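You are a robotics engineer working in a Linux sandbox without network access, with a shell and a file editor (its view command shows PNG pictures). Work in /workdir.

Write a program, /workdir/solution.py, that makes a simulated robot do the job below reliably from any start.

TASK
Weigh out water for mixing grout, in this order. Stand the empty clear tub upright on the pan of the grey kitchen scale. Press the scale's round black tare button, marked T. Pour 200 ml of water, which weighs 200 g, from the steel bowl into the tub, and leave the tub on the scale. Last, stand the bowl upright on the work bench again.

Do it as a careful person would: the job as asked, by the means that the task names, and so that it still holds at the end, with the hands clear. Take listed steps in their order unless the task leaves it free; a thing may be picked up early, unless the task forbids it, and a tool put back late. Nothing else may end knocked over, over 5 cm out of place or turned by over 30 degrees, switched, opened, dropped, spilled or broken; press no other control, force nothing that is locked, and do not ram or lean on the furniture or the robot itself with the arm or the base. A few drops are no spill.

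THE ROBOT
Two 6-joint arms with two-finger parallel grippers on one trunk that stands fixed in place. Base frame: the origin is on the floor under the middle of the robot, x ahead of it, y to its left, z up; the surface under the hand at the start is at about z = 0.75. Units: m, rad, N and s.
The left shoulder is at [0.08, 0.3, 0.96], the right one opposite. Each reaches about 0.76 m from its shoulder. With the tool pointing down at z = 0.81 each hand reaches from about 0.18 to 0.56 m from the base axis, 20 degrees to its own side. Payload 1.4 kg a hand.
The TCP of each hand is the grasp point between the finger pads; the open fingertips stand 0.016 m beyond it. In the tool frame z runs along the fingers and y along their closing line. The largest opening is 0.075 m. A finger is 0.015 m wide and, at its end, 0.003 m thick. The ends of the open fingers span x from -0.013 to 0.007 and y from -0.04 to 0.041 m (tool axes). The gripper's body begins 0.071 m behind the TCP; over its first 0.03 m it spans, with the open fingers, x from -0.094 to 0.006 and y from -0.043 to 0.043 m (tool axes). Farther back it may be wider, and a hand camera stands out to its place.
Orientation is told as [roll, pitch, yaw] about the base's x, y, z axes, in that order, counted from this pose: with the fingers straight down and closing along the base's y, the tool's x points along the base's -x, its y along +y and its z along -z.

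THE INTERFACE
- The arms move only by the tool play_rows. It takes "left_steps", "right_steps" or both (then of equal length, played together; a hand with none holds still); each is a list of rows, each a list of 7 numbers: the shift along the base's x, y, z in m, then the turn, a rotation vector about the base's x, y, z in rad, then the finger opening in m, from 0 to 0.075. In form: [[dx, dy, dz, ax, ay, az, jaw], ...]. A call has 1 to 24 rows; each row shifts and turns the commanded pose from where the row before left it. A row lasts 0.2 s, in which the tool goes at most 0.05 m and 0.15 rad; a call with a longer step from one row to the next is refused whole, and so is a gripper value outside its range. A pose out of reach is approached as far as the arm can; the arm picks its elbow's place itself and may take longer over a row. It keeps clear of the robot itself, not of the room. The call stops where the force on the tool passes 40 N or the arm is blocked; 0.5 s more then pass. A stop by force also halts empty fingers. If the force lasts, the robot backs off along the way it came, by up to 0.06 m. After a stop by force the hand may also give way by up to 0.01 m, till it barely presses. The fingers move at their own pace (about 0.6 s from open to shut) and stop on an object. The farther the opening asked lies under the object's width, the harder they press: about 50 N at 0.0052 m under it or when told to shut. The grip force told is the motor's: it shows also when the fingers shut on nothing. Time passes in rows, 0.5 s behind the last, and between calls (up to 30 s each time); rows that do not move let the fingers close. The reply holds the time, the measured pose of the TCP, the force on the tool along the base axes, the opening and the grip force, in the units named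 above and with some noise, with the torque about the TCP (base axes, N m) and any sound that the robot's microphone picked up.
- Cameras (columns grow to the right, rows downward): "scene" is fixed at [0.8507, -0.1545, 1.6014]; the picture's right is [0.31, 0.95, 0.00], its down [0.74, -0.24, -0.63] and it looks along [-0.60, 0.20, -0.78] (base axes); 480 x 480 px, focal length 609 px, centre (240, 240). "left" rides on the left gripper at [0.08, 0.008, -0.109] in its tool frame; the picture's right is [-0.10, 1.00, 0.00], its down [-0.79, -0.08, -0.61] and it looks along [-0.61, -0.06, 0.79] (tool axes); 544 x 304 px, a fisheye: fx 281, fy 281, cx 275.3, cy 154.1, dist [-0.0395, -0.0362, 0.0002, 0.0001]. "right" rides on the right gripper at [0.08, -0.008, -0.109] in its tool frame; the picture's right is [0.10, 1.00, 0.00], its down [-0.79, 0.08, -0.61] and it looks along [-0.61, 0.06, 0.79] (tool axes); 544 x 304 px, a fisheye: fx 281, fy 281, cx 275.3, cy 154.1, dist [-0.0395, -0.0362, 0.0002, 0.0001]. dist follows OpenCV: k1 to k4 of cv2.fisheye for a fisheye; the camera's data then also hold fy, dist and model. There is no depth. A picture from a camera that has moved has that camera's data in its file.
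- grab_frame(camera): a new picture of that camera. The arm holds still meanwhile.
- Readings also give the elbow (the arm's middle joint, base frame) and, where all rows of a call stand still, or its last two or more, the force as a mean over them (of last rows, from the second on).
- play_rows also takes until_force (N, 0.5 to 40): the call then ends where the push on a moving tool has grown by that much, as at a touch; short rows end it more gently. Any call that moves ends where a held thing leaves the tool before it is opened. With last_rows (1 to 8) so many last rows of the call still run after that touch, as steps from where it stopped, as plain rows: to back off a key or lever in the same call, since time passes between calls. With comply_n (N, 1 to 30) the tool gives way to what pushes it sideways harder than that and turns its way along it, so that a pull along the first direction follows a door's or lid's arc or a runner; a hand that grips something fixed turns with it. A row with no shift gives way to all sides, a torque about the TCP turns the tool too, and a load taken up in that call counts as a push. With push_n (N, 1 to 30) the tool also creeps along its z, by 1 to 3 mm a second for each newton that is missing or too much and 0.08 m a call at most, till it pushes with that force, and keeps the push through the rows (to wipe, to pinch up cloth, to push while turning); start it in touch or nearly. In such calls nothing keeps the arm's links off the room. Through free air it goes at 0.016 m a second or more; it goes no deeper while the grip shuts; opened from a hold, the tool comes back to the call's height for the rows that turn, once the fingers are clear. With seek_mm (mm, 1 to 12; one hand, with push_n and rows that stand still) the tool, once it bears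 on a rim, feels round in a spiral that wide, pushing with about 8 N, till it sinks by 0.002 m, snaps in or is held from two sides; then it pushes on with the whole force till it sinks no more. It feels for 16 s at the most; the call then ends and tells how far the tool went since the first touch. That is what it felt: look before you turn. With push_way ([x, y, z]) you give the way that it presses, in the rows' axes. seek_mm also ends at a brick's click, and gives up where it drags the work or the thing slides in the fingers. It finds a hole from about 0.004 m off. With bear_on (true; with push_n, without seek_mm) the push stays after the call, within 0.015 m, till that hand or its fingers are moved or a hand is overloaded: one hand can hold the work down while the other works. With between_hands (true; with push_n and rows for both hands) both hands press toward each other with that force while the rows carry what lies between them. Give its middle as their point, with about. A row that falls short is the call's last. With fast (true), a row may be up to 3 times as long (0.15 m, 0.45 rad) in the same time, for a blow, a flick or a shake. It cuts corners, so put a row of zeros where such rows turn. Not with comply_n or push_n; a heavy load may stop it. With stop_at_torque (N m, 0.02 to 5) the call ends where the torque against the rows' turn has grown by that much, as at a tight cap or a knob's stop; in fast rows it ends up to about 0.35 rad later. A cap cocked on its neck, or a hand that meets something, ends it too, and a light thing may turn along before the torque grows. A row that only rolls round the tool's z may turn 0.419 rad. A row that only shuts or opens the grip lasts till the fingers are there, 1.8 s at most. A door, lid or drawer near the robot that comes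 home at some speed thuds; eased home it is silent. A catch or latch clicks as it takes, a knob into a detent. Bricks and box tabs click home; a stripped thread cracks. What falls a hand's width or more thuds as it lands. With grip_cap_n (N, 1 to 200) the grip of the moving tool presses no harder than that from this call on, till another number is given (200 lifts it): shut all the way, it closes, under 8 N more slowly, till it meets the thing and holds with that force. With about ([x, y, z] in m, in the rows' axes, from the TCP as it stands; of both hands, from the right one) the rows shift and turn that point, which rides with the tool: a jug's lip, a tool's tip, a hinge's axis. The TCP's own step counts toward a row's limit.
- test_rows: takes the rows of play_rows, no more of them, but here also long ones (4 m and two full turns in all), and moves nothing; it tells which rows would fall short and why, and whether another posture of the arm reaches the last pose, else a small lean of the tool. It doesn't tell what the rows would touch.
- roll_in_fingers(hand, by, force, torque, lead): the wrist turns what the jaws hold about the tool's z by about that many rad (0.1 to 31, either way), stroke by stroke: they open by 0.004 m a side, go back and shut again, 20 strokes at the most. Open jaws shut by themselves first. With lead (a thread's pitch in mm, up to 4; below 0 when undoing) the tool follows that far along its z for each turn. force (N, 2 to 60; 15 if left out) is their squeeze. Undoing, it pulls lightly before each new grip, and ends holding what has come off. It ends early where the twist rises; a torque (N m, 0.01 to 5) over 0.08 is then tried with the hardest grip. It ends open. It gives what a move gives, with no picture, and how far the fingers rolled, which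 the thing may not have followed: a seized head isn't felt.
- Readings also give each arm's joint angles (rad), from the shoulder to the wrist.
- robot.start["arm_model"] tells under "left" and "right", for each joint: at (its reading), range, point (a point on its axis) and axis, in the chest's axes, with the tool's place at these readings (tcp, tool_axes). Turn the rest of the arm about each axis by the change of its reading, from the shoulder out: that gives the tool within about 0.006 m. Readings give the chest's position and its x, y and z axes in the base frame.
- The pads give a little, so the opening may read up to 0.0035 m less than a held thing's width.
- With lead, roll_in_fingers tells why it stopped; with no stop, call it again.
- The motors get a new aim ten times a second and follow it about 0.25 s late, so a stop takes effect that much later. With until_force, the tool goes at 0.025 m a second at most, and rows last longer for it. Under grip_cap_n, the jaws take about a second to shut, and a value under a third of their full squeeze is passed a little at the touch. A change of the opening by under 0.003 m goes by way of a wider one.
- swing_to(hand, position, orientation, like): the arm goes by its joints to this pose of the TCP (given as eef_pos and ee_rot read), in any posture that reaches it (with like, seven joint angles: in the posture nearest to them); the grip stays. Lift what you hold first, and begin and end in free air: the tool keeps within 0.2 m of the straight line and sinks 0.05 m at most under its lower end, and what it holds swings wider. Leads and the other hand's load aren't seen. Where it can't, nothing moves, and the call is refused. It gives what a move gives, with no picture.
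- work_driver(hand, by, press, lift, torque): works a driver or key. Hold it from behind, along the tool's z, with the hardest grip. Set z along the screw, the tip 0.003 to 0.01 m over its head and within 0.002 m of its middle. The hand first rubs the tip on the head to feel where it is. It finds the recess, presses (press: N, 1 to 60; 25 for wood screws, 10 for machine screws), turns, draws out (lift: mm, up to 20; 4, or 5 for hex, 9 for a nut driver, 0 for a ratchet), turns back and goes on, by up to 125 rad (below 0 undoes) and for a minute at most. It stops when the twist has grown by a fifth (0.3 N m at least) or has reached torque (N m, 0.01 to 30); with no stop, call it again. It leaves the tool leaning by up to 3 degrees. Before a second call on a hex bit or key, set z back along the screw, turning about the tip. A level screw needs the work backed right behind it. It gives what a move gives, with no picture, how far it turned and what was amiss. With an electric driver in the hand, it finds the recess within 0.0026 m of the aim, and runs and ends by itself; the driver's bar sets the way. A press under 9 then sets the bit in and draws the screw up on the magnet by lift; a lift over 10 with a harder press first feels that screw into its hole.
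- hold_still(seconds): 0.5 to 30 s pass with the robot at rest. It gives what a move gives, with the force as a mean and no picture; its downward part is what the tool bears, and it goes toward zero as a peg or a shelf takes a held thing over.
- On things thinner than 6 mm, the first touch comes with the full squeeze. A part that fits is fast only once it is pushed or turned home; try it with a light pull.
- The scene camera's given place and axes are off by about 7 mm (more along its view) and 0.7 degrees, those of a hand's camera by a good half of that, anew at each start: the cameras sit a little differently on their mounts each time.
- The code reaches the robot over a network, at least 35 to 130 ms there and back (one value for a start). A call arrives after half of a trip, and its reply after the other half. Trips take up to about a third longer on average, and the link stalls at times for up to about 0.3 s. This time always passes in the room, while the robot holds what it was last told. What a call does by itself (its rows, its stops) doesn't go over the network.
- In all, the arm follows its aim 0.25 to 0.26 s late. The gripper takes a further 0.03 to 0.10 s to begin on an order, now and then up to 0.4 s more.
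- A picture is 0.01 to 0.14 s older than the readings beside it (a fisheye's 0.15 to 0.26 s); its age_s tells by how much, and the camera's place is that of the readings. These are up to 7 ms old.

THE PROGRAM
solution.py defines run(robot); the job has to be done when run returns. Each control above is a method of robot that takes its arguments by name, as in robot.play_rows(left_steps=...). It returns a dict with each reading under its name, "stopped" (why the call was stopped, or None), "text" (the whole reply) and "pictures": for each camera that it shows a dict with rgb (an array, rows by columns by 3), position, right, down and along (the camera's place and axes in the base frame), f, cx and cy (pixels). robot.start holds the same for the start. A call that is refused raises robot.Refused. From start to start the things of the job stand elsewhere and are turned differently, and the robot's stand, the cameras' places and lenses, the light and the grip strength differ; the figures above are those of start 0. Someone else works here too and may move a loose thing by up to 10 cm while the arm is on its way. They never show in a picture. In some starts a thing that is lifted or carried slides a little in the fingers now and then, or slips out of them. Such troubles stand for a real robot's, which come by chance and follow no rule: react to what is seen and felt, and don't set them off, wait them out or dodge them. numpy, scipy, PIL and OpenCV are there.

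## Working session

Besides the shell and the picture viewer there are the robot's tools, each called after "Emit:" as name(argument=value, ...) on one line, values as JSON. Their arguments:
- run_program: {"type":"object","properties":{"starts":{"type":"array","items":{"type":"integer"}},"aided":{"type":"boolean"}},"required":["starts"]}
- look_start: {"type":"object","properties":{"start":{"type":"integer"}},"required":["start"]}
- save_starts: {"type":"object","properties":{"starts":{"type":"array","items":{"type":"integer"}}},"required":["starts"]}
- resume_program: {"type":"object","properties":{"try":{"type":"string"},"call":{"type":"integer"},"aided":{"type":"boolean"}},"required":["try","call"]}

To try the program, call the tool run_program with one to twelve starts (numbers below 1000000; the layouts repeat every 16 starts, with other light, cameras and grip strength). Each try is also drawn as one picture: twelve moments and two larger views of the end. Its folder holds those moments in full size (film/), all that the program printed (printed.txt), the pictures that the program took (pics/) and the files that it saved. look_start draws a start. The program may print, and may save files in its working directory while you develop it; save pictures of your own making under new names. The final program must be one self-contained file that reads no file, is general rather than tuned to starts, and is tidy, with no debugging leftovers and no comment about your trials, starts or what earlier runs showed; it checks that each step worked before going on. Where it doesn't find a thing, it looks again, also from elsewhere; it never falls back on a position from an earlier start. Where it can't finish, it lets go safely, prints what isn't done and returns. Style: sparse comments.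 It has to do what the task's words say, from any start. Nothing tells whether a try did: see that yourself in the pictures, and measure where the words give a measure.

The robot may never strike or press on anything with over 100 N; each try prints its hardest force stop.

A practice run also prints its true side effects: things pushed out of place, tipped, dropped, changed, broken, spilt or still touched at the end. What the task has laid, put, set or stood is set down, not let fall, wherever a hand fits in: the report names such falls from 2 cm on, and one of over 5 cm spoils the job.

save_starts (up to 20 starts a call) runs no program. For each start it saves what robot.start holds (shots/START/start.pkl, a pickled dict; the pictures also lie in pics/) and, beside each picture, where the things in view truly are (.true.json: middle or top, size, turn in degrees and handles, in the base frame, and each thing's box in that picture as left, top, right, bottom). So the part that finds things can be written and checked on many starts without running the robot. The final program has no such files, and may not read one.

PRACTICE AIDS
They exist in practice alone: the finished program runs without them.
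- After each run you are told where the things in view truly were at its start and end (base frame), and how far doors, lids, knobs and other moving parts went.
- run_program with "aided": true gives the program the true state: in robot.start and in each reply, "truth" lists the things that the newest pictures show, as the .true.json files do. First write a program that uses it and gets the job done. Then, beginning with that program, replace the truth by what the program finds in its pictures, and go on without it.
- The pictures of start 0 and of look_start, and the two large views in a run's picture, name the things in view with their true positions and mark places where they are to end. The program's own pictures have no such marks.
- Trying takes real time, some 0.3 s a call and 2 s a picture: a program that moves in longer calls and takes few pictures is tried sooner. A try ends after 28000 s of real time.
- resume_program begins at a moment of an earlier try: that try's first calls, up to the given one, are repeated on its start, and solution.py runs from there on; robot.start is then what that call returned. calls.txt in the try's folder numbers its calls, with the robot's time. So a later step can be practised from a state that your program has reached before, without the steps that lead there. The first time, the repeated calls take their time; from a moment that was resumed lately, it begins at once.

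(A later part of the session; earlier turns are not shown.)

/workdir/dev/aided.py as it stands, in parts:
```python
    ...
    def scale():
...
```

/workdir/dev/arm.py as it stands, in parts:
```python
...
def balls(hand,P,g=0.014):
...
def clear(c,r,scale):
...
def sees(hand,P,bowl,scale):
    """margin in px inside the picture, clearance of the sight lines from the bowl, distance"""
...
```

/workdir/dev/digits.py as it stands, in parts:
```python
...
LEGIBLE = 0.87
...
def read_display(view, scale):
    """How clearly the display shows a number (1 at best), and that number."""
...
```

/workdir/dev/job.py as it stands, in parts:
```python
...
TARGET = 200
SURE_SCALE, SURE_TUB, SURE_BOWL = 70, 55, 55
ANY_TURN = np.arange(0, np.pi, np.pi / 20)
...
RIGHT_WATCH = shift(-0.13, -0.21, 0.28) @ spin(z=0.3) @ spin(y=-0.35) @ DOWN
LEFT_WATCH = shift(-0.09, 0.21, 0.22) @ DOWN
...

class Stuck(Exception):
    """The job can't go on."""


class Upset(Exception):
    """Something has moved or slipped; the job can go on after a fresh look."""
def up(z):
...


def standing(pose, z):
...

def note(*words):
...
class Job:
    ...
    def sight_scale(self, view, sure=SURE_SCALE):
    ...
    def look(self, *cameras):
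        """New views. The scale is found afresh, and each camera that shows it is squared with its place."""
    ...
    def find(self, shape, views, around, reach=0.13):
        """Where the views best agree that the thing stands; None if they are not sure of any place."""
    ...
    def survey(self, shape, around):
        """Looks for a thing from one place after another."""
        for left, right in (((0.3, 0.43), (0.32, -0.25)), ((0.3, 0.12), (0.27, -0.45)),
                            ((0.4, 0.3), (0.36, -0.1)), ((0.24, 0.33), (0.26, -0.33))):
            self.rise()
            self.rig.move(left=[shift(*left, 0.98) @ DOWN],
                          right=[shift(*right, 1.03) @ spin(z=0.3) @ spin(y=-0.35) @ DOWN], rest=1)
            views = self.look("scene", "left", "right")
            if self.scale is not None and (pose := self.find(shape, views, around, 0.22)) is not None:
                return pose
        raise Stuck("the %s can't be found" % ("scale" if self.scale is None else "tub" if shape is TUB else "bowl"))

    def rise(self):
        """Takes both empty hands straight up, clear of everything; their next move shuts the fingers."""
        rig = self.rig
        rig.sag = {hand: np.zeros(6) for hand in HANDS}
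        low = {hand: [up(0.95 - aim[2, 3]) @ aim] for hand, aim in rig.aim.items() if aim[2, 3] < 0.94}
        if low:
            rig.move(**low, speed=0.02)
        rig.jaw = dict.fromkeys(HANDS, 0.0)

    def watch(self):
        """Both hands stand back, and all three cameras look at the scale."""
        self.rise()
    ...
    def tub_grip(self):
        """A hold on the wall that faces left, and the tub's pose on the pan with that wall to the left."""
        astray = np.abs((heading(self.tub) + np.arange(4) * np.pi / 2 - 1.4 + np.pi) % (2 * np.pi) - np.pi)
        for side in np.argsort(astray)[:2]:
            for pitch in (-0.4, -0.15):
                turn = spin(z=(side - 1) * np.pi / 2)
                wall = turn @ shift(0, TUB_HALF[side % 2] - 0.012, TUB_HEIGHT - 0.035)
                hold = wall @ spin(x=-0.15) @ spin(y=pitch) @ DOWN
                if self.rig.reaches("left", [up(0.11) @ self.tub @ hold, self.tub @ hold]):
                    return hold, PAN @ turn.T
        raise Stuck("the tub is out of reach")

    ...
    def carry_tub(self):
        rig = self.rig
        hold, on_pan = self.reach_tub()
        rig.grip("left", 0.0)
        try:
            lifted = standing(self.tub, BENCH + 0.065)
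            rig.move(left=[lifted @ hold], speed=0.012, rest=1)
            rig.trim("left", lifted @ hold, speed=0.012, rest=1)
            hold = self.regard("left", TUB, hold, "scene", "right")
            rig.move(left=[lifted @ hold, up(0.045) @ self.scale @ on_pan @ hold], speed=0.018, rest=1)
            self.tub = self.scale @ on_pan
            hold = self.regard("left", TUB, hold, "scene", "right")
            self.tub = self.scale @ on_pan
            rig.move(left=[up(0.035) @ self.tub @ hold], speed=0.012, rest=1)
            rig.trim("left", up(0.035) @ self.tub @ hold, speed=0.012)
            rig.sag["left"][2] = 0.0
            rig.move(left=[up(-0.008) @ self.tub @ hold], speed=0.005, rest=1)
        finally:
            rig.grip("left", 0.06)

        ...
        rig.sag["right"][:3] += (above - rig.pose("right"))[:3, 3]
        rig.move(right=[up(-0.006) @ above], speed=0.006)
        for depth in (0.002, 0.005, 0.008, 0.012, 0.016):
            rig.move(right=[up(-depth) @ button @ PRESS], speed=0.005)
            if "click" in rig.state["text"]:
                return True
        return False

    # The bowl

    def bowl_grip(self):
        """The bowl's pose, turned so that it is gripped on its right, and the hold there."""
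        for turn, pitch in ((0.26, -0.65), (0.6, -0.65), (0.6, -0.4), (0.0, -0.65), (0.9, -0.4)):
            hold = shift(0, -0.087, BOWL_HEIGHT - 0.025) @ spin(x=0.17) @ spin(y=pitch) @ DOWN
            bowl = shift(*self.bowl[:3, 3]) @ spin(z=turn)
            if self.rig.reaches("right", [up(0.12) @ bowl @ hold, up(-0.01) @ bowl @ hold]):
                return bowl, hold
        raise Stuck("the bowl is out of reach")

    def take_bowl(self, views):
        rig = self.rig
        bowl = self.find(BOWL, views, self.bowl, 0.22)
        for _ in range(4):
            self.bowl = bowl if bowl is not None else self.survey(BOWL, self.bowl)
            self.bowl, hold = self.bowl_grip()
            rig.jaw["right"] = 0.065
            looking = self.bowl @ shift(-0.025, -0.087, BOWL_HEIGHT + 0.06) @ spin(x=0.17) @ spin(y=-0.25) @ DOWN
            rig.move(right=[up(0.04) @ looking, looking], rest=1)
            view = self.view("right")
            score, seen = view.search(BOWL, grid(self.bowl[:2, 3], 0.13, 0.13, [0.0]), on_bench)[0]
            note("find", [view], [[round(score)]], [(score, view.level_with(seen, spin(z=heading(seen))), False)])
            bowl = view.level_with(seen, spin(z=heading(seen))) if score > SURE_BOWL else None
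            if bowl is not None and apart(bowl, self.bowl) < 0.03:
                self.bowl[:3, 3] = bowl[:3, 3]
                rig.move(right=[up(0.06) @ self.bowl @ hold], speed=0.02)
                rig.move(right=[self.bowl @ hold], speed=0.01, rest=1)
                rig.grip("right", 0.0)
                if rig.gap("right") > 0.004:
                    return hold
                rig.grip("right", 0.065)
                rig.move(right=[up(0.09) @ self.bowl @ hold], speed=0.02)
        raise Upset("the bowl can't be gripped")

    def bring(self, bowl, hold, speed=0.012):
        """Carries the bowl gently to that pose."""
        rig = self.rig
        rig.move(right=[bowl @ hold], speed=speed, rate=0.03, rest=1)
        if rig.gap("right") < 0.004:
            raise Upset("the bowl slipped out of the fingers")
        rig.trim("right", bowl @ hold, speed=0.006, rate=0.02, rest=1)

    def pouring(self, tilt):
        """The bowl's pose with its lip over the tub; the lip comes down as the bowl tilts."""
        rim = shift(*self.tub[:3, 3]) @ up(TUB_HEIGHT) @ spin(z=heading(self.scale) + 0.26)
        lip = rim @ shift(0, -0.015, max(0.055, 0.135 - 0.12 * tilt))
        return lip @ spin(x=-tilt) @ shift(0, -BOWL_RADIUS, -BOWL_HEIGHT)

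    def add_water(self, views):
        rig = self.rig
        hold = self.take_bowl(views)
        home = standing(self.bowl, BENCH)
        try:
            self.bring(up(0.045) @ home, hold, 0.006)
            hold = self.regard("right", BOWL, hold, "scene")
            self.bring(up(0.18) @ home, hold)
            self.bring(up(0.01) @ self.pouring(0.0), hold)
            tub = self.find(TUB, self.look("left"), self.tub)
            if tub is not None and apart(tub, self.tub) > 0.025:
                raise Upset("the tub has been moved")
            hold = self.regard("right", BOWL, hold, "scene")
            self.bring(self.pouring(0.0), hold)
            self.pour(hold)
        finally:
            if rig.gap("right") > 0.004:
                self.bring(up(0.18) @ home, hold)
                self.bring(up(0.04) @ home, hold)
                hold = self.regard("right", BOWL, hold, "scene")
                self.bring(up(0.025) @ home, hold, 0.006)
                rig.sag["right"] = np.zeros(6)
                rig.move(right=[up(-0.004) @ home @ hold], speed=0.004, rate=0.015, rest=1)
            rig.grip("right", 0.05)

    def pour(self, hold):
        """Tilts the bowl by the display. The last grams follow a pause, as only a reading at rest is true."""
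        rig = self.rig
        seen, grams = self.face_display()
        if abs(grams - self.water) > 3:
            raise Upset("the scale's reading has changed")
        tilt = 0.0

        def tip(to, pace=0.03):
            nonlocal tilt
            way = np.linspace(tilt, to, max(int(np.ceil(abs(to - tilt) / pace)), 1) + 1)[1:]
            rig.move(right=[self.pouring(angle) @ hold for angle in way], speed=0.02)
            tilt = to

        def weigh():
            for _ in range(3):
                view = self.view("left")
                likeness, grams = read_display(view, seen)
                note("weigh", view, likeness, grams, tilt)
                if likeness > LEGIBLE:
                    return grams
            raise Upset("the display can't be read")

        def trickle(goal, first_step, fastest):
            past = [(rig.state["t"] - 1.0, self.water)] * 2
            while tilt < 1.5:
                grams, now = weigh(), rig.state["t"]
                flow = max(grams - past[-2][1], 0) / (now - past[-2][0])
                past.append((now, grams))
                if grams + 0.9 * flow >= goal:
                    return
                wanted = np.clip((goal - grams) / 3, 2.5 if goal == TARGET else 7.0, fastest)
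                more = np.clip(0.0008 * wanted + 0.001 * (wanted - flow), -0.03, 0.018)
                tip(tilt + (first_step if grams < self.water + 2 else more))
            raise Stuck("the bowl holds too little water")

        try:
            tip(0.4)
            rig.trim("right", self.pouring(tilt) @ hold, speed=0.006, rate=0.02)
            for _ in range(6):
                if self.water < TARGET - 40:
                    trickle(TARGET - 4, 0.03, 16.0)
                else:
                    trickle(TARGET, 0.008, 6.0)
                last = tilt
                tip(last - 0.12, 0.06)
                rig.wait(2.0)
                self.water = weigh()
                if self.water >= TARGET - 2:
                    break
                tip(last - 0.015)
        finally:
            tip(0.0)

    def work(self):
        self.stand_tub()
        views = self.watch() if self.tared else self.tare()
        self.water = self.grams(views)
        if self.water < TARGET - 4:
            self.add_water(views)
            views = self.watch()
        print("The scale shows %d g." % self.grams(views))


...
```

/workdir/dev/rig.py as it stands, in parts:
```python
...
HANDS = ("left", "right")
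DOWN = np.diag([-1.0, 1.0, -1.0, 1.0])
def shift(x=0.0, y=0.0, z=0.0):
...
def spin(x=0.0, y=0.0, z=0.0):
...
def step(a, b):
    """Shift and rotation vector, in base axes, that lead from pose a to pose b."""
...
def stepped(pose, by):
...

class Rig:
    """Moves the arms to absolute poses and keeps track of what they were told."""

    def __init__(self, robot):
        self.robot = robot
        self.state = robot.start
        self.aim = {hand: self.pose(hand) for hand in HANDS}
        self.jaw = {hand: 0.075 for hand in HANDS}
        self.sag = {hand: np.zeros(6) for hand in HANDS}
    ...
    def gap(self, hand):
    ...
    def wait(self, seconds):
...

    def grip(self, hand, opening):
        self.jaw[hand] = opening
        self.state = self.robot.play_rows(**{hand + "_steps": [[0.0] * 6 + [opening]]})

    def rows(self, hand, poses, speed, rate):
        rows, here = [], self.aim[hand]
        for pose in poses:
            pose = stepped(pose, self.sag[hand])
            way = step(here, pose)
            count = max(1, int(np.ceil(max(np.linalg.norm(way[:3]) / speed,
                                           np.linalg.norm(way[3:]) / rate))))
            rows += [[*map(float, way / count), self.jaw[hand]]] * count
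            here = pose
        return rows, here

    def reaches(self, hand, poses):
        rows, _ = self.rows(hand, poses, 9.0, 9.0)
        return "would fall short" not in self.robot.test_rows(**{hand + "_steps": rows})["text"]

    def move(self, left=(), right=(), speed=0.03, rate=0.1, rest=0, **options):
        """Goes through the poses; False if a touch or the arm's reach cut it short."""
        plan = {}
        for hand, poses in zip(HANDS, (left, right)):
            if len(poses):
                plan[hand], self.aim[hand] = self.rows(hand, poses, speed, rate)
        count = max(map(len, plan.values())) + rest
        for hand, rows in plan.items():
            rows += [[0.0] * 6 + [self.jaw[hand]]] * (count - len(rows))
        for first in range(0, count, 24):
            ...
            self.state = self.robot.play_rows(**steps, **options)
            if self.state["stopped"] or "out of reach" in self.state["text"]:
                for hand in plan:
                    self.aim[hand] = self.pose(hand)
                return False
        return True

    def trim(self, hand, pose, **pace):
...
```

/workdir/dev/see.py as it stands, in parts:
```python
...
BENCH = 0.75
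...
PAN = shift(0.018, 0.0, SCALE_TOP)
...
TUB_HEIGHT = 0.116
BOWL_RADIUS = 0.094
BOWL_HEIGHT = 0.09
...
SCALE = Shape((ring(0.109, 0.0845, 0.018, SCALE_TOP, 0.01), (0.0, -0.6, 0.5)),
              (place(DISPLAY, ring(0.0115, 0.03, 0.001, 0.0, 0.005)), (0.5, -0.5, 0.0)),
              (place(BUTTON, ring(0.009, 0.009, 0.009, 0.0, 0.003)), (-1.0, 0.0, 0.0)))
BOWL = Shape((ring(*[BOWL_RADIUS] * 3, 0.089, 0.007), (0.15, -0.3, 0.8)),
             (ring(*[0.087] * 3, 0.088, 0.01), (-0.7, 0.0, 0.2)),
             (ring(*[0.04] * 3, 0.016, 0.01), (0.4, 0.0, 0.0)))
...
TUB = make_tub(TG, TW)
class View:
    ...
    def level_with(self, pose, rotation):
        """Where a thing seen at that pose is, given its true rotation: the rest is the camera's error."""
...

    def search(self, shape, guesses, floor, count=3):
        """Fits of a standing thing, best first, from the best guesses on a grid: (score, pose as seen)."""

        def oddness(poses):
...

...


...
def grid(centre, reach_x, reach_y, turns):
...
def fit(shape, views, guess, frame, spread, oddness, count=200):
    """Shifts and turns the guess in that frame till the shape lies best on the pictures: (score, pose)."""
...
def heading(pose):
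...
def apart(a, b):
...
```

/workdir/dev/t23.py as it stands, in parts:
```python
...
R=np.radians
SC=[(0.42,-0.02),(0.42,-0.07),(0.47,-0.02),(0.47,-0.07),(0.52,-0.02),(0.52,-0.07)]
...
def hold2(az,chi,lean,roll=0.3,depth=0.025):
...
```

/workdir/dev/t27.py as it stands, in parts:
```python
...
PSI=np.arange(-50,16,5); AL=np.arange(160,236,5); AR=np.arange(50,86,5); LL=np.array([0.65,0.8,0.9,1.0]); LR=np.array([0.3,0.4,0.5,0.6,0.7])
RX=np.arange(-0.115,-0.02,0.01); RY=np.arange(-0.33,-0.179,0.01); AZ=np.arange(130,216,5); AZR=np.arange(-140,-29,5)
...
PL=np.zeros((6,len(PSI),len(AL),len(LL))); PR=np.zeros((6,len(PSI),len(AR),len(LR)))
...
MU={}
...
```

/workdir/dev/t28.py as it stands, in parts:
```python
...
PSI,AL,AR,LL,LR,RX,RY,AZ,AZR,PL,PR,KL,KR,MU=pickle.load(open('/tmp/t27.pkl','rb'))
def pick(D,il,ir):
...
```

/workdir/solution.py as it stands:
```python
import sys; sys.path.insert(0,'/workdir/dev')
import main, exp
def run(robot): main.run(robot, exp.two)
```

```bash
cd /workdir/dev; sed -i 's/^OFF=.*/OFF=(-0.02,0.028)/' t27.py; python3 t27.py; cat > t29.py <<'E'
from t28 import *
for il in (1,2):
  for D in (95,105):
    out=[]
    for ir in range(len(LR)):
        for ia,a in enumerate(AR):
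            if 360-D-a in AL:
                P=np.minimum(PR[:,:,ia,ir],PL[:,:,list(AL).index(360-D-a),il])
                out.append((P.max(1)[:5].mean()+P.max(1)[:5].min(),LR[ir],a,MU[D,il,ir]*1000,np.round(P.max(1)*1000),PSI[P.argmax(1)]))
    out.sort(key=lambda o:-o[0])
    for o in out[:3]: print('lL',LL[il],'D',D,'lR %.1f aR %d mut %.0f'%o[1:4],o[4],o[5])
K,az=pick(100,2,2)
for k in (0,1,3,4):
    print('scale',k,'rel x',np.round(RX,3))
    for j in range(0,len(RY),2): print(' %.2f'%RY[j],*['%3d@%d'%(K[k,i,j].max()*1000,az[K[k,i,j].argmax()]) if K[k,i,j].max()>0 else '   -   ' for i in range(len(RX))])
E
python3 t29.py
```

```text
lL 0.8 D 95 lR 0.7 aR 85 mut 33 [ 5.  5.  5.  5. -9. -5.] [5 5 5 5 0 0]
lL 0.8 D 95 lR 0.7 aR 80 mut 33 [  5.   5.   5.   5. -10.  -6.] [0 0 0 0 0 0]
lL 0.8 D 95 lR 0.7 aR 70 mut 33 [  1.   1.   1.   1. -11. -16.] [-5 -5 -5 -5 -5  0]
lL 0.8 D 105 lR 0.7 aR 80 mut 47 [  5.   5.   5.   5. -13. -13.] [0 0 0 0 0 0]
lL 0.8 D 105 lR 0.7 aR 75 mut 47 [  2.   2.   2.   2. -16.  -5.] [-5 -5 -5 -5  0  0]
lL 0.8 D 105 lR 0.7 aR 65 mut 47 [ -3.  -3.  -3.  -3. -15. -24.] [-10 -10 -10 -10  -5   0]
lL 0.9 D 95 lR 0.7 aR 80 mut 36 [5. 5. 5. 5. 3. 3.] [ 0  0  0  0 -5 -5]
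lL 0.9 D 95 lR 0.7 aR 75 mut 36 [2. 2. 2. 2. 2. 2.] [-5 -5 -5 -5 -5 -5]
lL 0.9 D 95 lR 0.6 aR 75 mut 39 [ 20.  20.  20.  20. -10. -19.] [-10 -10 -10 -10 -10  -5]
lL 0.9 D 105 lR 0.7 aR 70 mut 50 [1. 1. 1. 1. 1. 1.] [-5 -5 -5 -5 -5 -5]
lL 0.9 D 105 lR 0.7 aR 75 mut 50 [ 2.  2.  2.  2. -6.  2.] [-5 -5 -5 -5 -5 -5]
lL 0.9 D 105 lR 0.7 aR 85 mut 50 [ 5.  5.  5.  5. -9. -1.] [5 5 5 5 0 0]
scale 0 rel x [-0.115 -0.105 -0.095 -0.085 -0.075 -0.065 -0.055 -0.045 -0.035 -0.025]
 -0.33    -       -       -       -       -       -       -       -       -       -   
 -0.31    -       -      6@165  16@165  22@165  31@160  21@160    -       -       -   
 -0.29    -       -      6@165  16@165  22@165  31@160  41@160  50@160  47@165  36@160
 -0.27    -       -      6@165  16@165  22@165  31@160  39@180  49@185  58@180  54@175
 -0.25    -       -      6@165  16@165  23@195  33@195  42@195  50@190  60@190  63@185
 -0.23    -       -      6@165  16@165  23@195  33@195  42@195  51@195  50@185  50@190
 -0.21    -       -      6@165  16@165  23@195  33@195  31@175  31@175  30@180  30@185
 -0.19    -       -      6@165  16@165  15@160  13@165  11@165  11@170  10@175  10@180
scale 1 rel x [-0.115 -0.105 -0.095 -0.085 -0.075 -0.065 -0.055 -0.045 -0.035 -0.025]
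 -0.33    -       -       -       -       -       -       -       -       -       -   
 -0.31    -       -       -       -       -       -       -       -       -       -   
 -0.29    -       -       -       -       -       -       -       -       -       -   
 -0.27    -       -      6@165  16@165  15@155    -       -       -       -       -   
 -0.25    -       -      6@165  16@165  22@165  31@160  37@170  28@165  15@165    -   
 -0.23    -       -      6@165  16@165  22@165  30@165  39@180  46@180  36@180  24@175
 -0.21    -       -      6@165  16@165  23@195  33@195  31@175  31@175  30@180  30@185
 -0.19    -       -      6@165  16@165  15@160  13@165  11@165  11@170  10@175  10@180
scale 3 rel x [-0.115 -0.105 -0.095 -0.085 -0.075 -0.065 -0.055 -0.045 -0.035 -0.025]
 -0.33    -       -       -       -       -       -       -       -       -       -   
 -0.31    -       -       -       -       -       -       -       -       -       -   
 -0.29    -       -       -       -       -       -       -       -       -       -   
 -0.27    -       -       -       -       -       -       -       -       -       -   
 -0.25  31@160  41@160  38@160  21@160    -       -       -       -       -       -   
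 -0.23  31@160  41@160  48@165  56@170  52@170  41@170  26@170   0@165    -       -   
 -0.21  33@195  41@160  40@160  37@165  34@165  33@170  31@175  31@175  26@180  13@175
 -0.19  30@160  25@150  21@155  18@155  15@160  13@165  11@165  11@170  10@175  10@180
scale 4 rel x [-0.115 -0.105 -0.095 -0.085 -0.075 -0.065 -0.055 -0.045 -0.035 -0.025]
 -0.33    -       -       -       -       -       -       -       -       -       -   
 -0.31    -       -       -       -       -       -       -       -       -       -   
 -0.29  14@160    -       -       -       -       -       -       -       -       -   
 -0.27  64@165  55@165  43@165  25@165    -       -       -       -       -       -   
 -0.25  76@175  81@170  74@170  65@170  55@170  43@170  24@170    -       -       -   
 -0.23  66@160  62@165  59@165  56@170  54@175  52@175  51@180  44@180  32@175  11@170
 -0.21  48@155  44@160  40@160  37@165  34@165  33@170  31@175  31@175  30@180  30@185
 -0.19  30@150  25@150  21@155  18@155  15@160  13@165  11@165  11@170  10@175  10@180
```

```bash
cd /workdir/dev; cat > t30.py <<'E'
from t23 import *
from scipy.optimize import differential_evolution
TILT=(0,0.3,0.52,0.65,0.78)
def pour2(s,psi,t,off,low): return shift(s[0]+0.018,s[1],0.884)@spin(z=psi)@shift(*off,max(low,0.115-0.11*t))@spin(y=t)@shift(-0.094,0,-0.09)
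def evalu(v,s,lL,D,full=False):
    psi,aR,lR,along,side=v
    B=np.array([pour2(s,psi,t,(along,side),0.04) for t in TILT]); HL=hold2(-aR-R(D),1,lL); HR=hold2(-aR,1,lR)
    cl,r,ql,ml=balls('left',B@HL); cr,r,qr,mr=balls('right',B@HR)
    tub=min(clear(cl,r,s)[0].min(),clear(cr,r,s)[0].min()); bar=min(clear(cl,r,s)[1].min(),clear(cr,r,s)[1].min())
    vis=np.array([sees('right',b@HR,b,s) for b in B[2:]])
    m=dict(jl=ml.min()/8,jr=mr.min()/8,tub=tub-0.005,bar=bar,px=vis[:,0].min()/1000+0.005,los=vis[:,1].min()+0.005)
    if full: return m,np.round(ql[ml.argmin()],2),ml.argmin(),np.round(qr[mr.argmin()],2),mr.argmin()
    return -min(m.values())-0.05*np.mean(np.minimum(list(m.values()),0.04))
if __name__=='__main__':
  for lL,D in((0.9,95),(0.8,95),(1.0,95)):
    for s in (SC[0],SC[3],SC[4]):
        o=differential_evolution(evalu,[(-0.8,0.3),(0.9,1.6),(0.3,0.8),(-0.03,0.0),(-0.02,0.02)],args=(s,lL,D),maxiter=40,popsize=8,seed=1,polish=False,tol=0)
        v=o.x; m,*rest=evalu(v,s,lL,D,True); print(lL,s,'psi,aR',np.round(np.degrees(v[:2])),np.round(v[2:],3),{k:round(x*1000) for k,x in m.items()},*rest,flush=True)
E
time python3 t30.py
```

```text
0.9 (0.42, -0.02) psi,aR [-23.  61.] [ 0.457 -0.03   0.02 ] {'jl': 30, 'jr': 62, 'tub': 29, 'bar': 115, 'px': 41, 'los': 29} [ 0.69  0.3   1.39  1.3   0.89 -0.66] 4 [-0.43  0.49  1.56  1.04  2.23 -0.59] 4
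0.9 (0.47, -0.07) psi,aR [-17.  60.] [ 0.515 -0.029  0.02 ] {'jl': 28, 'jr': 30, 'tub': 28, 'bar': 134, 'px': 31, 'los': 28} [ 0.74  0.59  0.96  1.31  0.94 -0.45] 4 [-0.26  0.67  1.25  1.29  2.21 -0.28] 4
0.9 (0.52, -0.02) psi,aR [-12.  61.] [ 0.617 -0.03   0.003] {'jl': 19, 'jr': 19, 'tub': 28, 'bar': 159, 'px': 20, 'los': 20} [ 0.63  0.68  0.82  1.38  0.91 -0.49] 4 [-0.3   0.88  0.86  1.38  2.17 -0.31] 4
0.8 (0.42, -0.02) psi,aR [-17.  59.] [ 0.509 -0.03   0.02 ] {'jl': 28, 'jr': 56, 'tub': 28, 'bar': 114, 'px': 33, 'los': 28} [ 0.75  0.35  1.3   1.31  0.99 -0.49] 4 [-0.42  0.52  1.5   1.09  2.22 -0.46] 4
0.8 (0.47, -0.07) psi,aR [-8. 62.] [ 0.58 -0.03  0.02] {'jl': 22, 'jr': 22, 'tub': 28, 'bar': 130, 'px': 22, 'los': 22} [ 0.79  0.67  0.81  1.36  1.   -0.31] 4 [-0.25  0.7   1.19  1.36  2.16 -0.16] 4
0.8 (0.52, -0.02) psi,aR [-4. 72.] [ 0.681 -0.03   0.019] {'jl': 11, 'jr': 11, 'tub': 35, 'bar': 166, 'px': 12, 'los': 11} [ 0.6   0.69  0.79  1.44  0.84 -0.56] 4 [-0.34  0.88  0.79  1.44  2.02 -0.37] 4
1.0 (0.42, -0.02) psi,aR [-27.  62.] [ 0.436 -0.03   0.02 ] {'jl': 31, 'jr': 71, 'tub': 31, 'bar': 117, 'px': 45, 'los': 31} [ 0.63  0.27  1.45  1.29  0.79 -0.79] 4 [-0.45  0.45  1.61  0.97  2.23 -0.71] 4
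1.0 (0.47, -0.07) psi,aR [-24.  61.] [ 0.454 -0.03   0.02 ] {'jl': 30, 'jr': 39, 'tub': 30, 'bar': 145, 'px': 42, 'los': 30} [ 0.68  0.54  1.08  1.29  0.82 -0.64] 4 [-0.28  0.62  1.34  1.22  2.23 -0.43] 4
1.0 (0.52, -0.02) psi,aR [-19.  58.] [ 0.55  -0.029  0.006] {'jl': 26, 'jr': 26, 'tub': 26, 'bar': 166, 'px': 26, 'los': 26} [ 0.59  0.61  0.96  1.33  0.86 -0.6 ] 4 [-0.32  0.88  0.91  1.33  2.22 -0.4 ] 4
real	0m51.559s
user	0m51.636s
sys	0m0.084s
```

```bash
cd /workdir/dev; cp job.py job_onehand.py; cp rig.py rig_onehand.py; python3 - <<'E'
s=open('rig.py').read()
s=s.replace('''            if self.state["stopped"] or "out of reach" in self.state["text"]:
                for hand in plan:
                    self.aim[hand] = self.pose(hand)
                return False
        return True
''','''            short = [hand for hand in plan if self.state["stopped"] or hand + " hand out of reach" in self.state["text"]]
            if short:
                for hand, rows in plan.items():
                    for row in rows[:first + 23:-1]:
                        self.aim[hand] = stepped(self.aim[hand], -np.array(row[:6]))
                self.aim.update({hand: self.pose(hand) for hand in short})
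                return False
        return True
''')
s=s.replace('''    def grip(self, hand, opening):
        self.jaw[hand] = opening
        self.state = self.robot.play_rows(**{hand + "_steps": [[0.0] * 6 + [opening]]})

    def rows(self, hand, poses, speed, rate):
        rows, here = [], self.aim[hand]
        for pose in poses:
            pose = stepped(pose, self.sag[hand])
            way = step(here, pose)
            count = max(1, int(np.ceil(max(np.linalg.norm(way[:3]) / speed,
                                           np.linalg.norm(way[3:]) / rate))))
            rows += [[*map(float, way / count), self.jaw[hand]]] * count
            here = pose
        return rows, here

    def reaches(self, hand, poses):
        rows, _ = self.rows(hand, poses, 9.0, 9.0)
        return "would fall short" not in self.robot.test_rows(**{hand + "_steps": rows})["text"]
''','''    def grip(self, opening, *hands):
        self.jaw.update(dict.fromkeys(hands, opening))
        self.state = self.robot.play_rows(**{hand + "_steps": [[0.0] * 6 + [opening]] for hand in hands})

    def rows(self, hand, poses, speed, rate):
        way = [self.aim[hand], *divide(self.aim[hand], [stepped(pose, self.sag[hand]) for pose in poses], speed, rate)]
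        return [[*map(float, step(a, b)), self.jaw[hand]] for a, b in zip(way, way[1:])], way[-1]

    def reaches(self, **ways):
        steps = {hand + "_steps": self.rows(hand, poses, 9.0, 9.0)[0] for hand, poses in ways.items()}
        return "would fall short" not in self.robot.test_rows(**steps)["text"]
''')
s=s.replace('''class Rig:''','''def divide(here, poses, speed, rate):
    """The way through the poses in even steps, none longer than speed or turning more than rate."""
    way = []
    for pose in poses:
        by = step(here, pose)
        count = max(1, int(np.ceil(max(np.linalg.norm(by[:3]) / speed, np.linalg.norm(by[3:]) / rate))))
        way += [stepped(here, by * (k + 1) / count) for k in range(count)]
        here = pose
    return way


class Rig:''')
s+='''

class Load:
    """A thing held in one hand or both, which move as one with it."""

    def __init__(self, rig, pose, hands):
        self.rig, self.aim, self.sag = rig, pose, np.zeros(6)
        self.told = {hand: np.linalg.inv(pose) @ rig.aim[hand] for hand in hands}
        self.felt = {hand: np.linalg.inv(rig.pose(hand)) @ pose for hand in hands}
        self.gaps = {hand: rig.gap(hand) for hand in hands}

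    def has_slid(self):
        return any(self.rig.gap(hand) < gap - 0.003 for hand, gap in self.gaps.items())

    def lag(self, pose):
        return np.mean([step(self.rig.pose(hand) @ felt, pose) for hand, felt in self.felt.items()], axis=0)

    def move(self, *poses, speed=0.012, rate=0.03, rest=0):
        way = divide(self.aim, [stepped(pose, self.sag) for pose in poses], speed, rate)
        ways = {hand: [pose @ told for pose in way] for hand, told in self.told.items()}
        arrived = self.rig.move(**ways, rest=rest)
        self.aim = way[-1] if arrived else stepped(way[-1], self.sag - self.lag(way[-1]))
        return arrived

    def trim(self, pose):
        self.sag = self.sag + self.lag(pose)
        return self.move(pose, speed=0.006, rate=0.02, rest=1)
'''
open('rig.py','w').write(s)

s=open('job.py').read()
s=s.replace('rig.grip("left", 0.0)','rig.grip(0.0, "left")').replace('rig.grip("left", 0.06)','rig.grip(0.06, "left")')
s=s.replace('self.rig.reaches("left", [up(0.11) @ self.tub @ hold, self.tub @ hold])','self.rig.reaches(left=[up(0.11) @ self.tub @ hold, self.tub @ hold])')
a=s.index('    # The bowl'); b=s.index('    def work(self)')
s=s[:a]+'''    # The bowl

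    def bowl_turn(self, hands):
        """The bowl's pose, turned so that these hands reach their holds."""
        for turn in (-0.55, -0.75, -0.35, -0.15, 0.1):
            bowl = shift(*self.bowl[:2, 3], BENCH) @ spin(z=turn)
            if self.rig.reaches(**{hand: [up(z) @ bowl @ HOLDS[hand] for z in (0.15, -0.012)] for hand in hands}):
                return bowl
        raise Stuck("the bowl is out of reach")

    def sight_bowl(self, hand):
        """Where that hand has to be told the bowl stands, by its own camera; None if it isn't seen there."""
        view = self.view(hand)
        score, seen = view.search(BOWL, grid(self.bowl[:2, 3], 0.04, 0.04, [0.0]), on_bench)[0]
        spot = view.level_with(seen, spin(z=heading(seen)))
        note("find", [view], [[round(score)]], [(score, spot, False)])
        if score > SURE_RIM and apart(spot, self.bowl) < 0.03:
            return shift(*spot[:3, 3]) @ spin(z=heading(self.bowl))

    def take_bowl(self, *hands):
        """Grips the rim with these hands, after a last look from just above it."""
        rig = self.rig
        self.bowl = self.bowl_turn(hands)
        for hand in hands:
            rig.jaw[hand] = 0.055
            rig.move(**{hand: [up(z) @ self.bowl @ HOLDS[hand] for z in (0.15, 0.065)]}, rest=1)
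        spots = {hand: self.sight_bowl(hand) for hand in hands}
        if any(spot is None for spot in spots.values()):
            raise Upset("the bowl isn't where it was seen")
        for z in (0.05, 0.0):
            rig.move(**{hand: [up(z) @ spot @ HOLDS[hand]] for hand, spot in spots.items()}, speed=0.01, rest=1)
        rig.grip(0.0, *hands)
        if min(map(rig.gap, hands)) < 0.009:
            rig.grip(0.05, *hands)
            raise Upset("the bowl can't be gripped")
        return Load(rig, self.bowl, hands)

    def bring(self, load, pose, **pace):
        if not (load.move(pose, rest=1, **pace) and load.trim(pose)) or load.has_slid():
            raise Upset("the bowl has slid in the fingers")

    def set_down(self, load, pose):
        load.move(up(0.02) @ pose, speed=0.01)
        load.sag = np.zeros(6)
        load.move(up(-0.004) @ pose, speed=0.004, rate=0.015, rest=1)
        self.rig.grip(0.05, *load.told)
        self.bowl = pose

    def locate_bowl(self, views):
        bowl = self.find(BOWL, views, self.bowl, 0.22)
        self.bowl = bowl if bowl is not None else self.survey(BOWL, self.bowl)

    def draw_bowl_near(self, views):
        """Moves the bowl, just over the bench, to where both hands reach it."""
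        spot = shift(max(0.378, self.scale[0, 3] - 0.1), self.scale[1, 3] - 0.235, BENCH)
        self.locate_bowl(views)
        for _ in range(3):
            if apart(self.bowl, spot) < 0.025:
                return
            load = self.take_bowl("right")
            try:
                self.bring(load, up(0.025) @ self.bowl, speed=0.006)
                load.move(up(0.025) @ spot @ spin(z=heading(self.bowl)), speed=0.008)
            finally:
                self.set_down(load, standing(stepped(load.aim, -load.sag), BENCH))
            self.locate_bowl(self.watch())
        raise Upset("the bowl can't be drawn near")

    def pouring(self, tub, tilt):
        """The bowl's pose with its lip over the tub; the lip comes down as the bowl tilts."""
        turn = np.interp(tub[0, 3], (0.44, 0.54), (-0.4, -0.2))
        lip = shift(*tub[:3, 3]) @ spin(z=turn) @ shift(-0.022, 0.012, TUB_HEIGHT + max(0.04, 0.12 - 0.115 * tilt))
        return lip @ spin(y=tilt) @ shift(-BOWL_RADIUS, 0, -BOWL_HEIGHT)

    def add_water(self, views):
        self.draw_bowl_near(views)
        load, home = self.take_bowl("right", "left"), self.bowl
        passed = []
        try:
            for pose in (up(0.04) @ home, up(0.17) @ home, up(0.005) @ self.pouring(self.tub, 0.0)):
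                self.bring(load, pose, speed=0.012 if passed else 0.006)
                passed.append(pose)
            self.pour(load)
        finally:
            for pose in passed[::-1]:
                load.move(pose, rest=1)
                load.trim(pose)
            self.set_down(load, home)

    def pour(self, load):
        """Tilts the bowl by the display. The last grams follow a pause, as only a reading at rest is true."""
        rig = self.rig
        tub, tilt = self.tub, 0.0

        def tip(to, pace=0.03):
            nonlocal tilt
            way = np.linspace(tilt, to, max(int(np.ceil(abs(to - tilt) / pace)), 1) + 1)[1:]
            load.move(*[self.pouring(tub, angle) for angle in way], speed=0.02, rate=0.1)
            tilt = to

        def weigh():
            nonlocal seen
            for _ in range(3):
                view = self.view("right")
                score, seen = view.follow(SCALE, seen)
                likeness, grams = read_display(view, seen)
                note("weigh", view, likeness, grams, tilt, score, seen)
                if load.has_slid():
                    raise Upset("the bowl has slid in the fingers")
                if likeness > LEGIBLE:
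                    return grams
            raise Upset("the display can't be read")

        def trickle(goal, first_step, fastest):
            past = [(rig.state["t"] - 1.0, self.water)] * 2
            while tilt < 1.2:
                grams, now = weigh(), rig.state["t"]
                flow = max(grams - past[-2][1], 0) / (now - past[-2][0])
                past.append((now, grams))
                if grams + 0.9 * flow >= goal:
                    return
                wanted = np.clip((goal - grams) / 3, 2.5 if goal == TARGET else 7.0, fastest)
                more = np.clip(0.0008 * wanted + 0.001 * (wanted - flow), -0.03, 0.018)
                tip(tilt + (first_step if grams < self.water + 2 else more))
            raise Stuck("the bowl holds too little water")

        try:
            tip(0.44)
            load.trim(self.pouring(tub, tilt))
            view = self.view("right")
            _, seen = self.sight_scale(view, 35)
            if seen is None or apart(seen, self.scale) > 0.05:
                raise Upset("the scale isn't where it was seen")
            if abs(weigh() - self.water) > 3:
                raise Upset("the scale's reading has changed")
            for _ in range(6):
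                if self.water < TARGET - 40:
                    trickle(TARGET - 4, 0.03, 16.0)
                else:
                    trickle(TARGET, 0.008, 6.0)
                last = tilt
                tip(last - 0.12, 0.06)
                rig.wait(2.0)
                self.water = weigh()
                if self.water >= TARGET - 2:
                    break
                tip(last - 0.015)
        finally:
            tip(0.0)

'''+s[b:]
s=s.replace('''

class Stuck(''','''

def rim_hold(bearing, lean):
    """A tool's pose on the bowl's rim, told from the bowl, whose x points at the lip."""
    rim = spin(z=bearing + np.pi / 2) @ shift(0.04 * (lean - 0.45), -0.085, BOWL_HEIGHT - 0.026)
    return rim @ spin(x=0.24) @ spin(y=-lean) @ DOWN


HOLDS = {"left": rim_hold(-2.72, 0.92), "right": rim_hold(-1.05, 0.58)}


class Stuck(''',1)
s=s.replace('SURE_SCALE, SURE_TUB, SURE_BOWL = 70, 55, 55','SURE_SCALE, SURE_TUB, SURE_BOWL, SURE_RIM = 70, 55, 55, 25')
s=s.replace('''        self.rise()
        self.rig.move(left=[self.scale @ LEFT_WATCH], right=[self.scale @ RIGHT_WATCH], rest=1)
''','''        self.rise()
        self.rig.move(left=[self.scale @ LEFT_WATCH], right=[self.scale @ RIGHT_WATCH], rest=1)
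''')
s=s.replace('''        rig.jaw = dict.fromkeys(HANDS, 0.0)
''','''        rig.jaw = dict.fromkeys(HANDS, 0.0)
        if rig.aim["left"][1, 3] < -0.12:
            rig.move(left=[shift(0.29, 0.0, 0.98) @ spin(z=-0.9) @ spin(y=-0.4) @ DOWN])
''')
open('job.py','w').write(s)
s=open('see.py').read()
s=s.replace('''    def search(self, shape''','''    def follow(self, shape, pose):
        """Fits a thing anew near the pose at which the last picture showed it: (score, pose as seen)."""
        give = (0.004, 0.004, 0.003, 0.01, 0.01, 0.015)

        def oddness(poses):
            moves = np.linalg.inv(pose) @ poses
            return ((np.c_[moves[:, :3, 3], Rotation.from_matrix(moves[:, :3, :3]).as_rotvec()] / give) ** 2).sum(1)

        return fit(shape, [self], pose, pose, np.multiply(give, 0.7), oddness, 100)

    def search(self, shape''')
open('see.py','w').write(s)
E
cat >> exp.py <<'E'
def water(robot):
    job=Job(robot); job.rig.jaw={'left':0.0,'right':0.0}
    views=job.look('scene','left','right'); job.tub=job.find(TUB,views,job.scale@PAN); job.tared=True
    try: job.add_water(views)
    except (Upset,Stuck) as why: print(why)
    print(job.grams(job.watch()))
E
sed -i 's/exp.two/exp.water/' /workdir/solution.py; python3 -c "import exp"
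```

```text
(no output)
```

Emit:
resume_program(try="013_start3", call=39, aided=true)

```text
start 3: the program ran to its end; ended at 199 s after 56 calls; force stops 0; side effects: none; picture: runs/016_start3/film.png
truly, at the start (base frame, m): reject tub middle [0.337, 0.205, 0.808], turned 121.0 degrees; kitchen scale pan top [0.438, -0.02, 0.768], turned -90.0 degrees; kitchen scale tare button middle [0.334, -0.075, 0.769], slid to -0.0 (shut 0.0, open 0.002); water bowl middle [0.357, -0.229, 0.795], turned 171.0 degrees; work bench top [0.598, 0.187, 0.75], turned -90.0 degrees; sponge middle [0.565, -0.375, 0.766]; mosaic sample board middle [0.595, -0.205, 0.756], turned -90.0 degrees; marble chip middle [0.515, -0.1, 0.752], turned 120.0 degrees; red cover mould middle [0.668, 0.285, 0.754], turned -90.0 degrees; kitchen scale middle [0.42, -0.02, 0.759], turned -90.0 degrees; marble chip middle [0.725, -0.235, 0.752], turned -20.0 degrees; marble tile middle [0.637, 0.539, 0.756], turned 97.0 degrees; marble tile middle [0.631, 0.59, 0.756], turned 7.0 degrees; marble tile middle [0.688, 0.545, 0.756], turned 97.0 degrees; marble tile middle [0.625, 0.641, 0.756], turned -83.0 degrees; marble tile middle [0.681, 0.596, 0.756], turned 97.0 degrees
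truly, at the end (base frame, m): reject tub middle [0.444, -0.033, 0.826], turned 90.0 degrees; kitchen scale pan top [0.438, -0.02, 0.768], turned -90.0 degrees; kitchen scale tare button middle [0.334, -0.075, 0.769], slid to -0.0 (shut 0.0, open 0.002); water bowl middle [0.386, -0.236, 0.795], turned 155.0 degrees; work bench top [0.598, 0.187, 0.75], turned -90.0 degrees; kitchen scale middle [0.42, -0.02, 0.759], turned -90.0 degrees; sponge middle [0.565, -0.375, 0.766]; mosaic sample board middle [0.595, -0.205, 0.756], turned -90.0 degrees; red cover mould middle [0.668, 0.285, 0.754], turned -90.0 degrees
truly, parts that move: kitchen scale tare button slides from 0 (shut) to 2 (open) mm: -0 at the start, -0 to 0.9 on the way, -0 at the end
the display can't be read
0
```

```bash
cd /workdir/dev; ls; wc -l rig.py see.py digits.py job.py; cat rig.py
```

```text
__pycache__
aided.py
arm.py
crops10.pkl
data.py
digits.py
exp.py
exp3.py
job.py
job_onehand.py
kin.py
lib.py
main.py
proxy.py
pv.py
rep.py
rig.py
rig_onehand.py
s1.py
s2.py
s3.py
see.py
slip.py
t1.py
t10.py
t11.py
t12.py
t13.py
t2.py
t20.py
t21.py
t22.py
t23.py
t24.py
t25.py
t26.py
t27.py
t28.py
t29.py
t3.py
t30.py
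t4.py
t5.py
t6.py
t7.py
t8.py
t9.py
tr.py
v1.py
v10.py
v2.py
v3.py
v4.py
v5.py
v6.py
v7.py
v8.py
v9.py
  135 rig.py
  264 see.py
   54 digits.py
  463 job.py
  916 total
import cv2
import numpy as np
from scipy.spatial.transform import Rotation

HANDS = ("left", "right")
DOWN = np.diag([-1.0, 1.0, -1.0, 1.0])


def shift(x=0.0, y=0.0, z=0.0):
    pose = np.eye(4)
    pose[:3, 3] = x, y, z
    return pose


def spin(x=0.0, y=0.0, z=0.0):
    pose = np.eye(4)
    pose[:3, :3] = Rotation.from_rotvec([x, y, z]).as_matrix()
    return pose


def place(pose, points):
    return np.asarray(points, float) @ pose[:3, :3].T + pose[:3, 3]


def step(a, b):
    """Shift and rotation vector, in base axes, that lead from pose a to pose b."""
    turn = Rotation.from_matrix(b[:3, :3] @ a[:3, :3].T).as_rotvec()
    return np.r_[b[:3, 3] - a[:3, 3], turn]


def stepped(pose, by):
    moved = spin(*by[3:]) @ pose
    moved[:3, 3] = pose[:3, 3] + by[:3]
    return moved


def divide(here, poses, speed, rate):
    """The way through the poses in even steps, none longer than speed or turning more than rate."""
    way = []
    for pose in poses:
        by = step(here, pose)
        count = max(1, int(np.ceil(max(np.linalg.norm(by[:3]) / speed, np.linalg.norm(by[3:]) / rate))))
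        way += [stepped(here, by * (k + 1) / count) for k in range(count)]
        here = pose
    return way


class Rig:
    """Moves the arms to absolute poses and keeps track of what they were told."""

    def __init__(self, robot):
        self.robot = robot
        self.state = robot.start
        self.aim = {hand: self.pose(hand) for hand in HANDS}
        self.jaw = {hand: 0.075 for hand in HANDS}
        self.sag = {hand: np.zeros(6) for hand in HANDS}

    def pose(self, hand):
        pose = shift(*self.state[hand + "_eef_pos"])
        pose[:3, :3] = Rotation.from_euler("xyz", self.state[hand + "_ee_rot"]).as_matrix()
        return pose @ DOWN

    def gap(self, hand):
        return self.state[hand + "_finger_gap"]

    def picture(self, camera):
        return self.robot.grab_frame(camera=camera)["pictures"][camera]

    def wait(self, seconds):
        self.state = self.robot.hold_still(seconds=seconds)

    def grip(self, opening, *hands):
        self.jaw.update(dict.fromkeys(hands, opening))
        self.state = self.robot.play_rows(**{hand + "_steps": [[0.0] * 6 + [opening]] for hand in hands})

    def rows(self, hand, poses, speed, rate):
        way = [self.aim[hand], *divide(self.aim[hand], [stepped(pose, self.sag[hand]) for pose in poses], speed, rate)]
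        return [[*map(float, step(a, b)), self.jaw[hand]] for a, b in zip(way, way[1:])], way[-1]

    def reaches(self, **ways):
        steps = {hand + "_steps": self.rows(hand, poses, 9.0, 9.0)[0] for hand, poses in ways.items()}
        return "would fall short" not in self.robot.test_rows(**steps)["text"]

    def move(self, left=(), right=(), speed=0.03, rate=0.1, rest=0, **options):
        """Goes through the poses; False if a touch or the arm's reach cut it short."""
        plan = {}
        for hand, poses in zip(HANDS, (left, right)):
            if len(poses):
                plan[hand], self.aim[hand] = self.rows(hand, poses, speed, rate)
        count = max(map(len, plan.values())) + rest
        for hand, rows in plan.items():
            rows += [[0.0] * 6 + [self.jaw[hand]]] * (count - len(rows))
        for first in range(0, count, 24):
            steps = {hand + "_steps": rows[first:first + 24] for hand, rows in plan.items()}
            self.state = self.robot.play_rows(**steps, **options)
            short = [hand for hand in plan if self.state["stopped"] or hand + " hand out of reach" in self.state["text"]]
            if short:
                for hand, rows in plan.items():
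                    for row in rows[:first + 23:-1]:
                        self.aim[hand] = stepped(self.aim[hand], -np.array(row[:6]))
                self.aim.update({hand: self.pose(hand) for hand in short})
                return False
        return True

    def trim(self, hand, pose, **pace):
        """Makes up for how far the soft joints leave the tool from the pose."""
        self.sag[hand] = self.sag[hand] + step(self.pose(hand), pose)
        return self.move(**{hand: [pose]}, **pace)


class Load:
    """A thing held in one hand or both, which move as one with it."""

    def __init__(self, rig, pose, hands):
        self.rig, self.aim, self.sag = rig, pose, np.zeros(6)
        self.told = {hand: np.linalg.inv(pose) @ rig.aim[hand] for hand in hands}
        self.felt = {hand: np.linalg.inv(rig.pose(hand)) @ pose for hand in hands}
        self.gaps = {hand: rig.gap(hand) for hand in hands}

    def has_slid(self):
        return any(self.rig.gap(hand) < gap - 0.003 for hand, gap in self.gaps.items())

    def lag(self, pose):
        return np.mean([step(self.rig.pose(hand) @ felt, pose) for hand, felt in self.felt.items()], axis=0)

    def move(self, *poses, speed=0.012, rate=0.03, rest=0):
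        way = divide(self.aim, [stepped(pose, self.sag) for pose in poses], speed, rate)
        ways = {hand: [pose @ told for pose in way] for hand, told in self.told.items()}
        arrived = self.rig.move(**ways, rest=rest)
        self.aim = way[-1] if arrived else stepped(way[-1], self.sag - self.lag(way[-1]))
        return arrived

    def trim(self, pose):
        self.sag = self.sag + self.lag(pose)
        return self.move(pose, speed=0.006, rate=0.02, rest=1)
```

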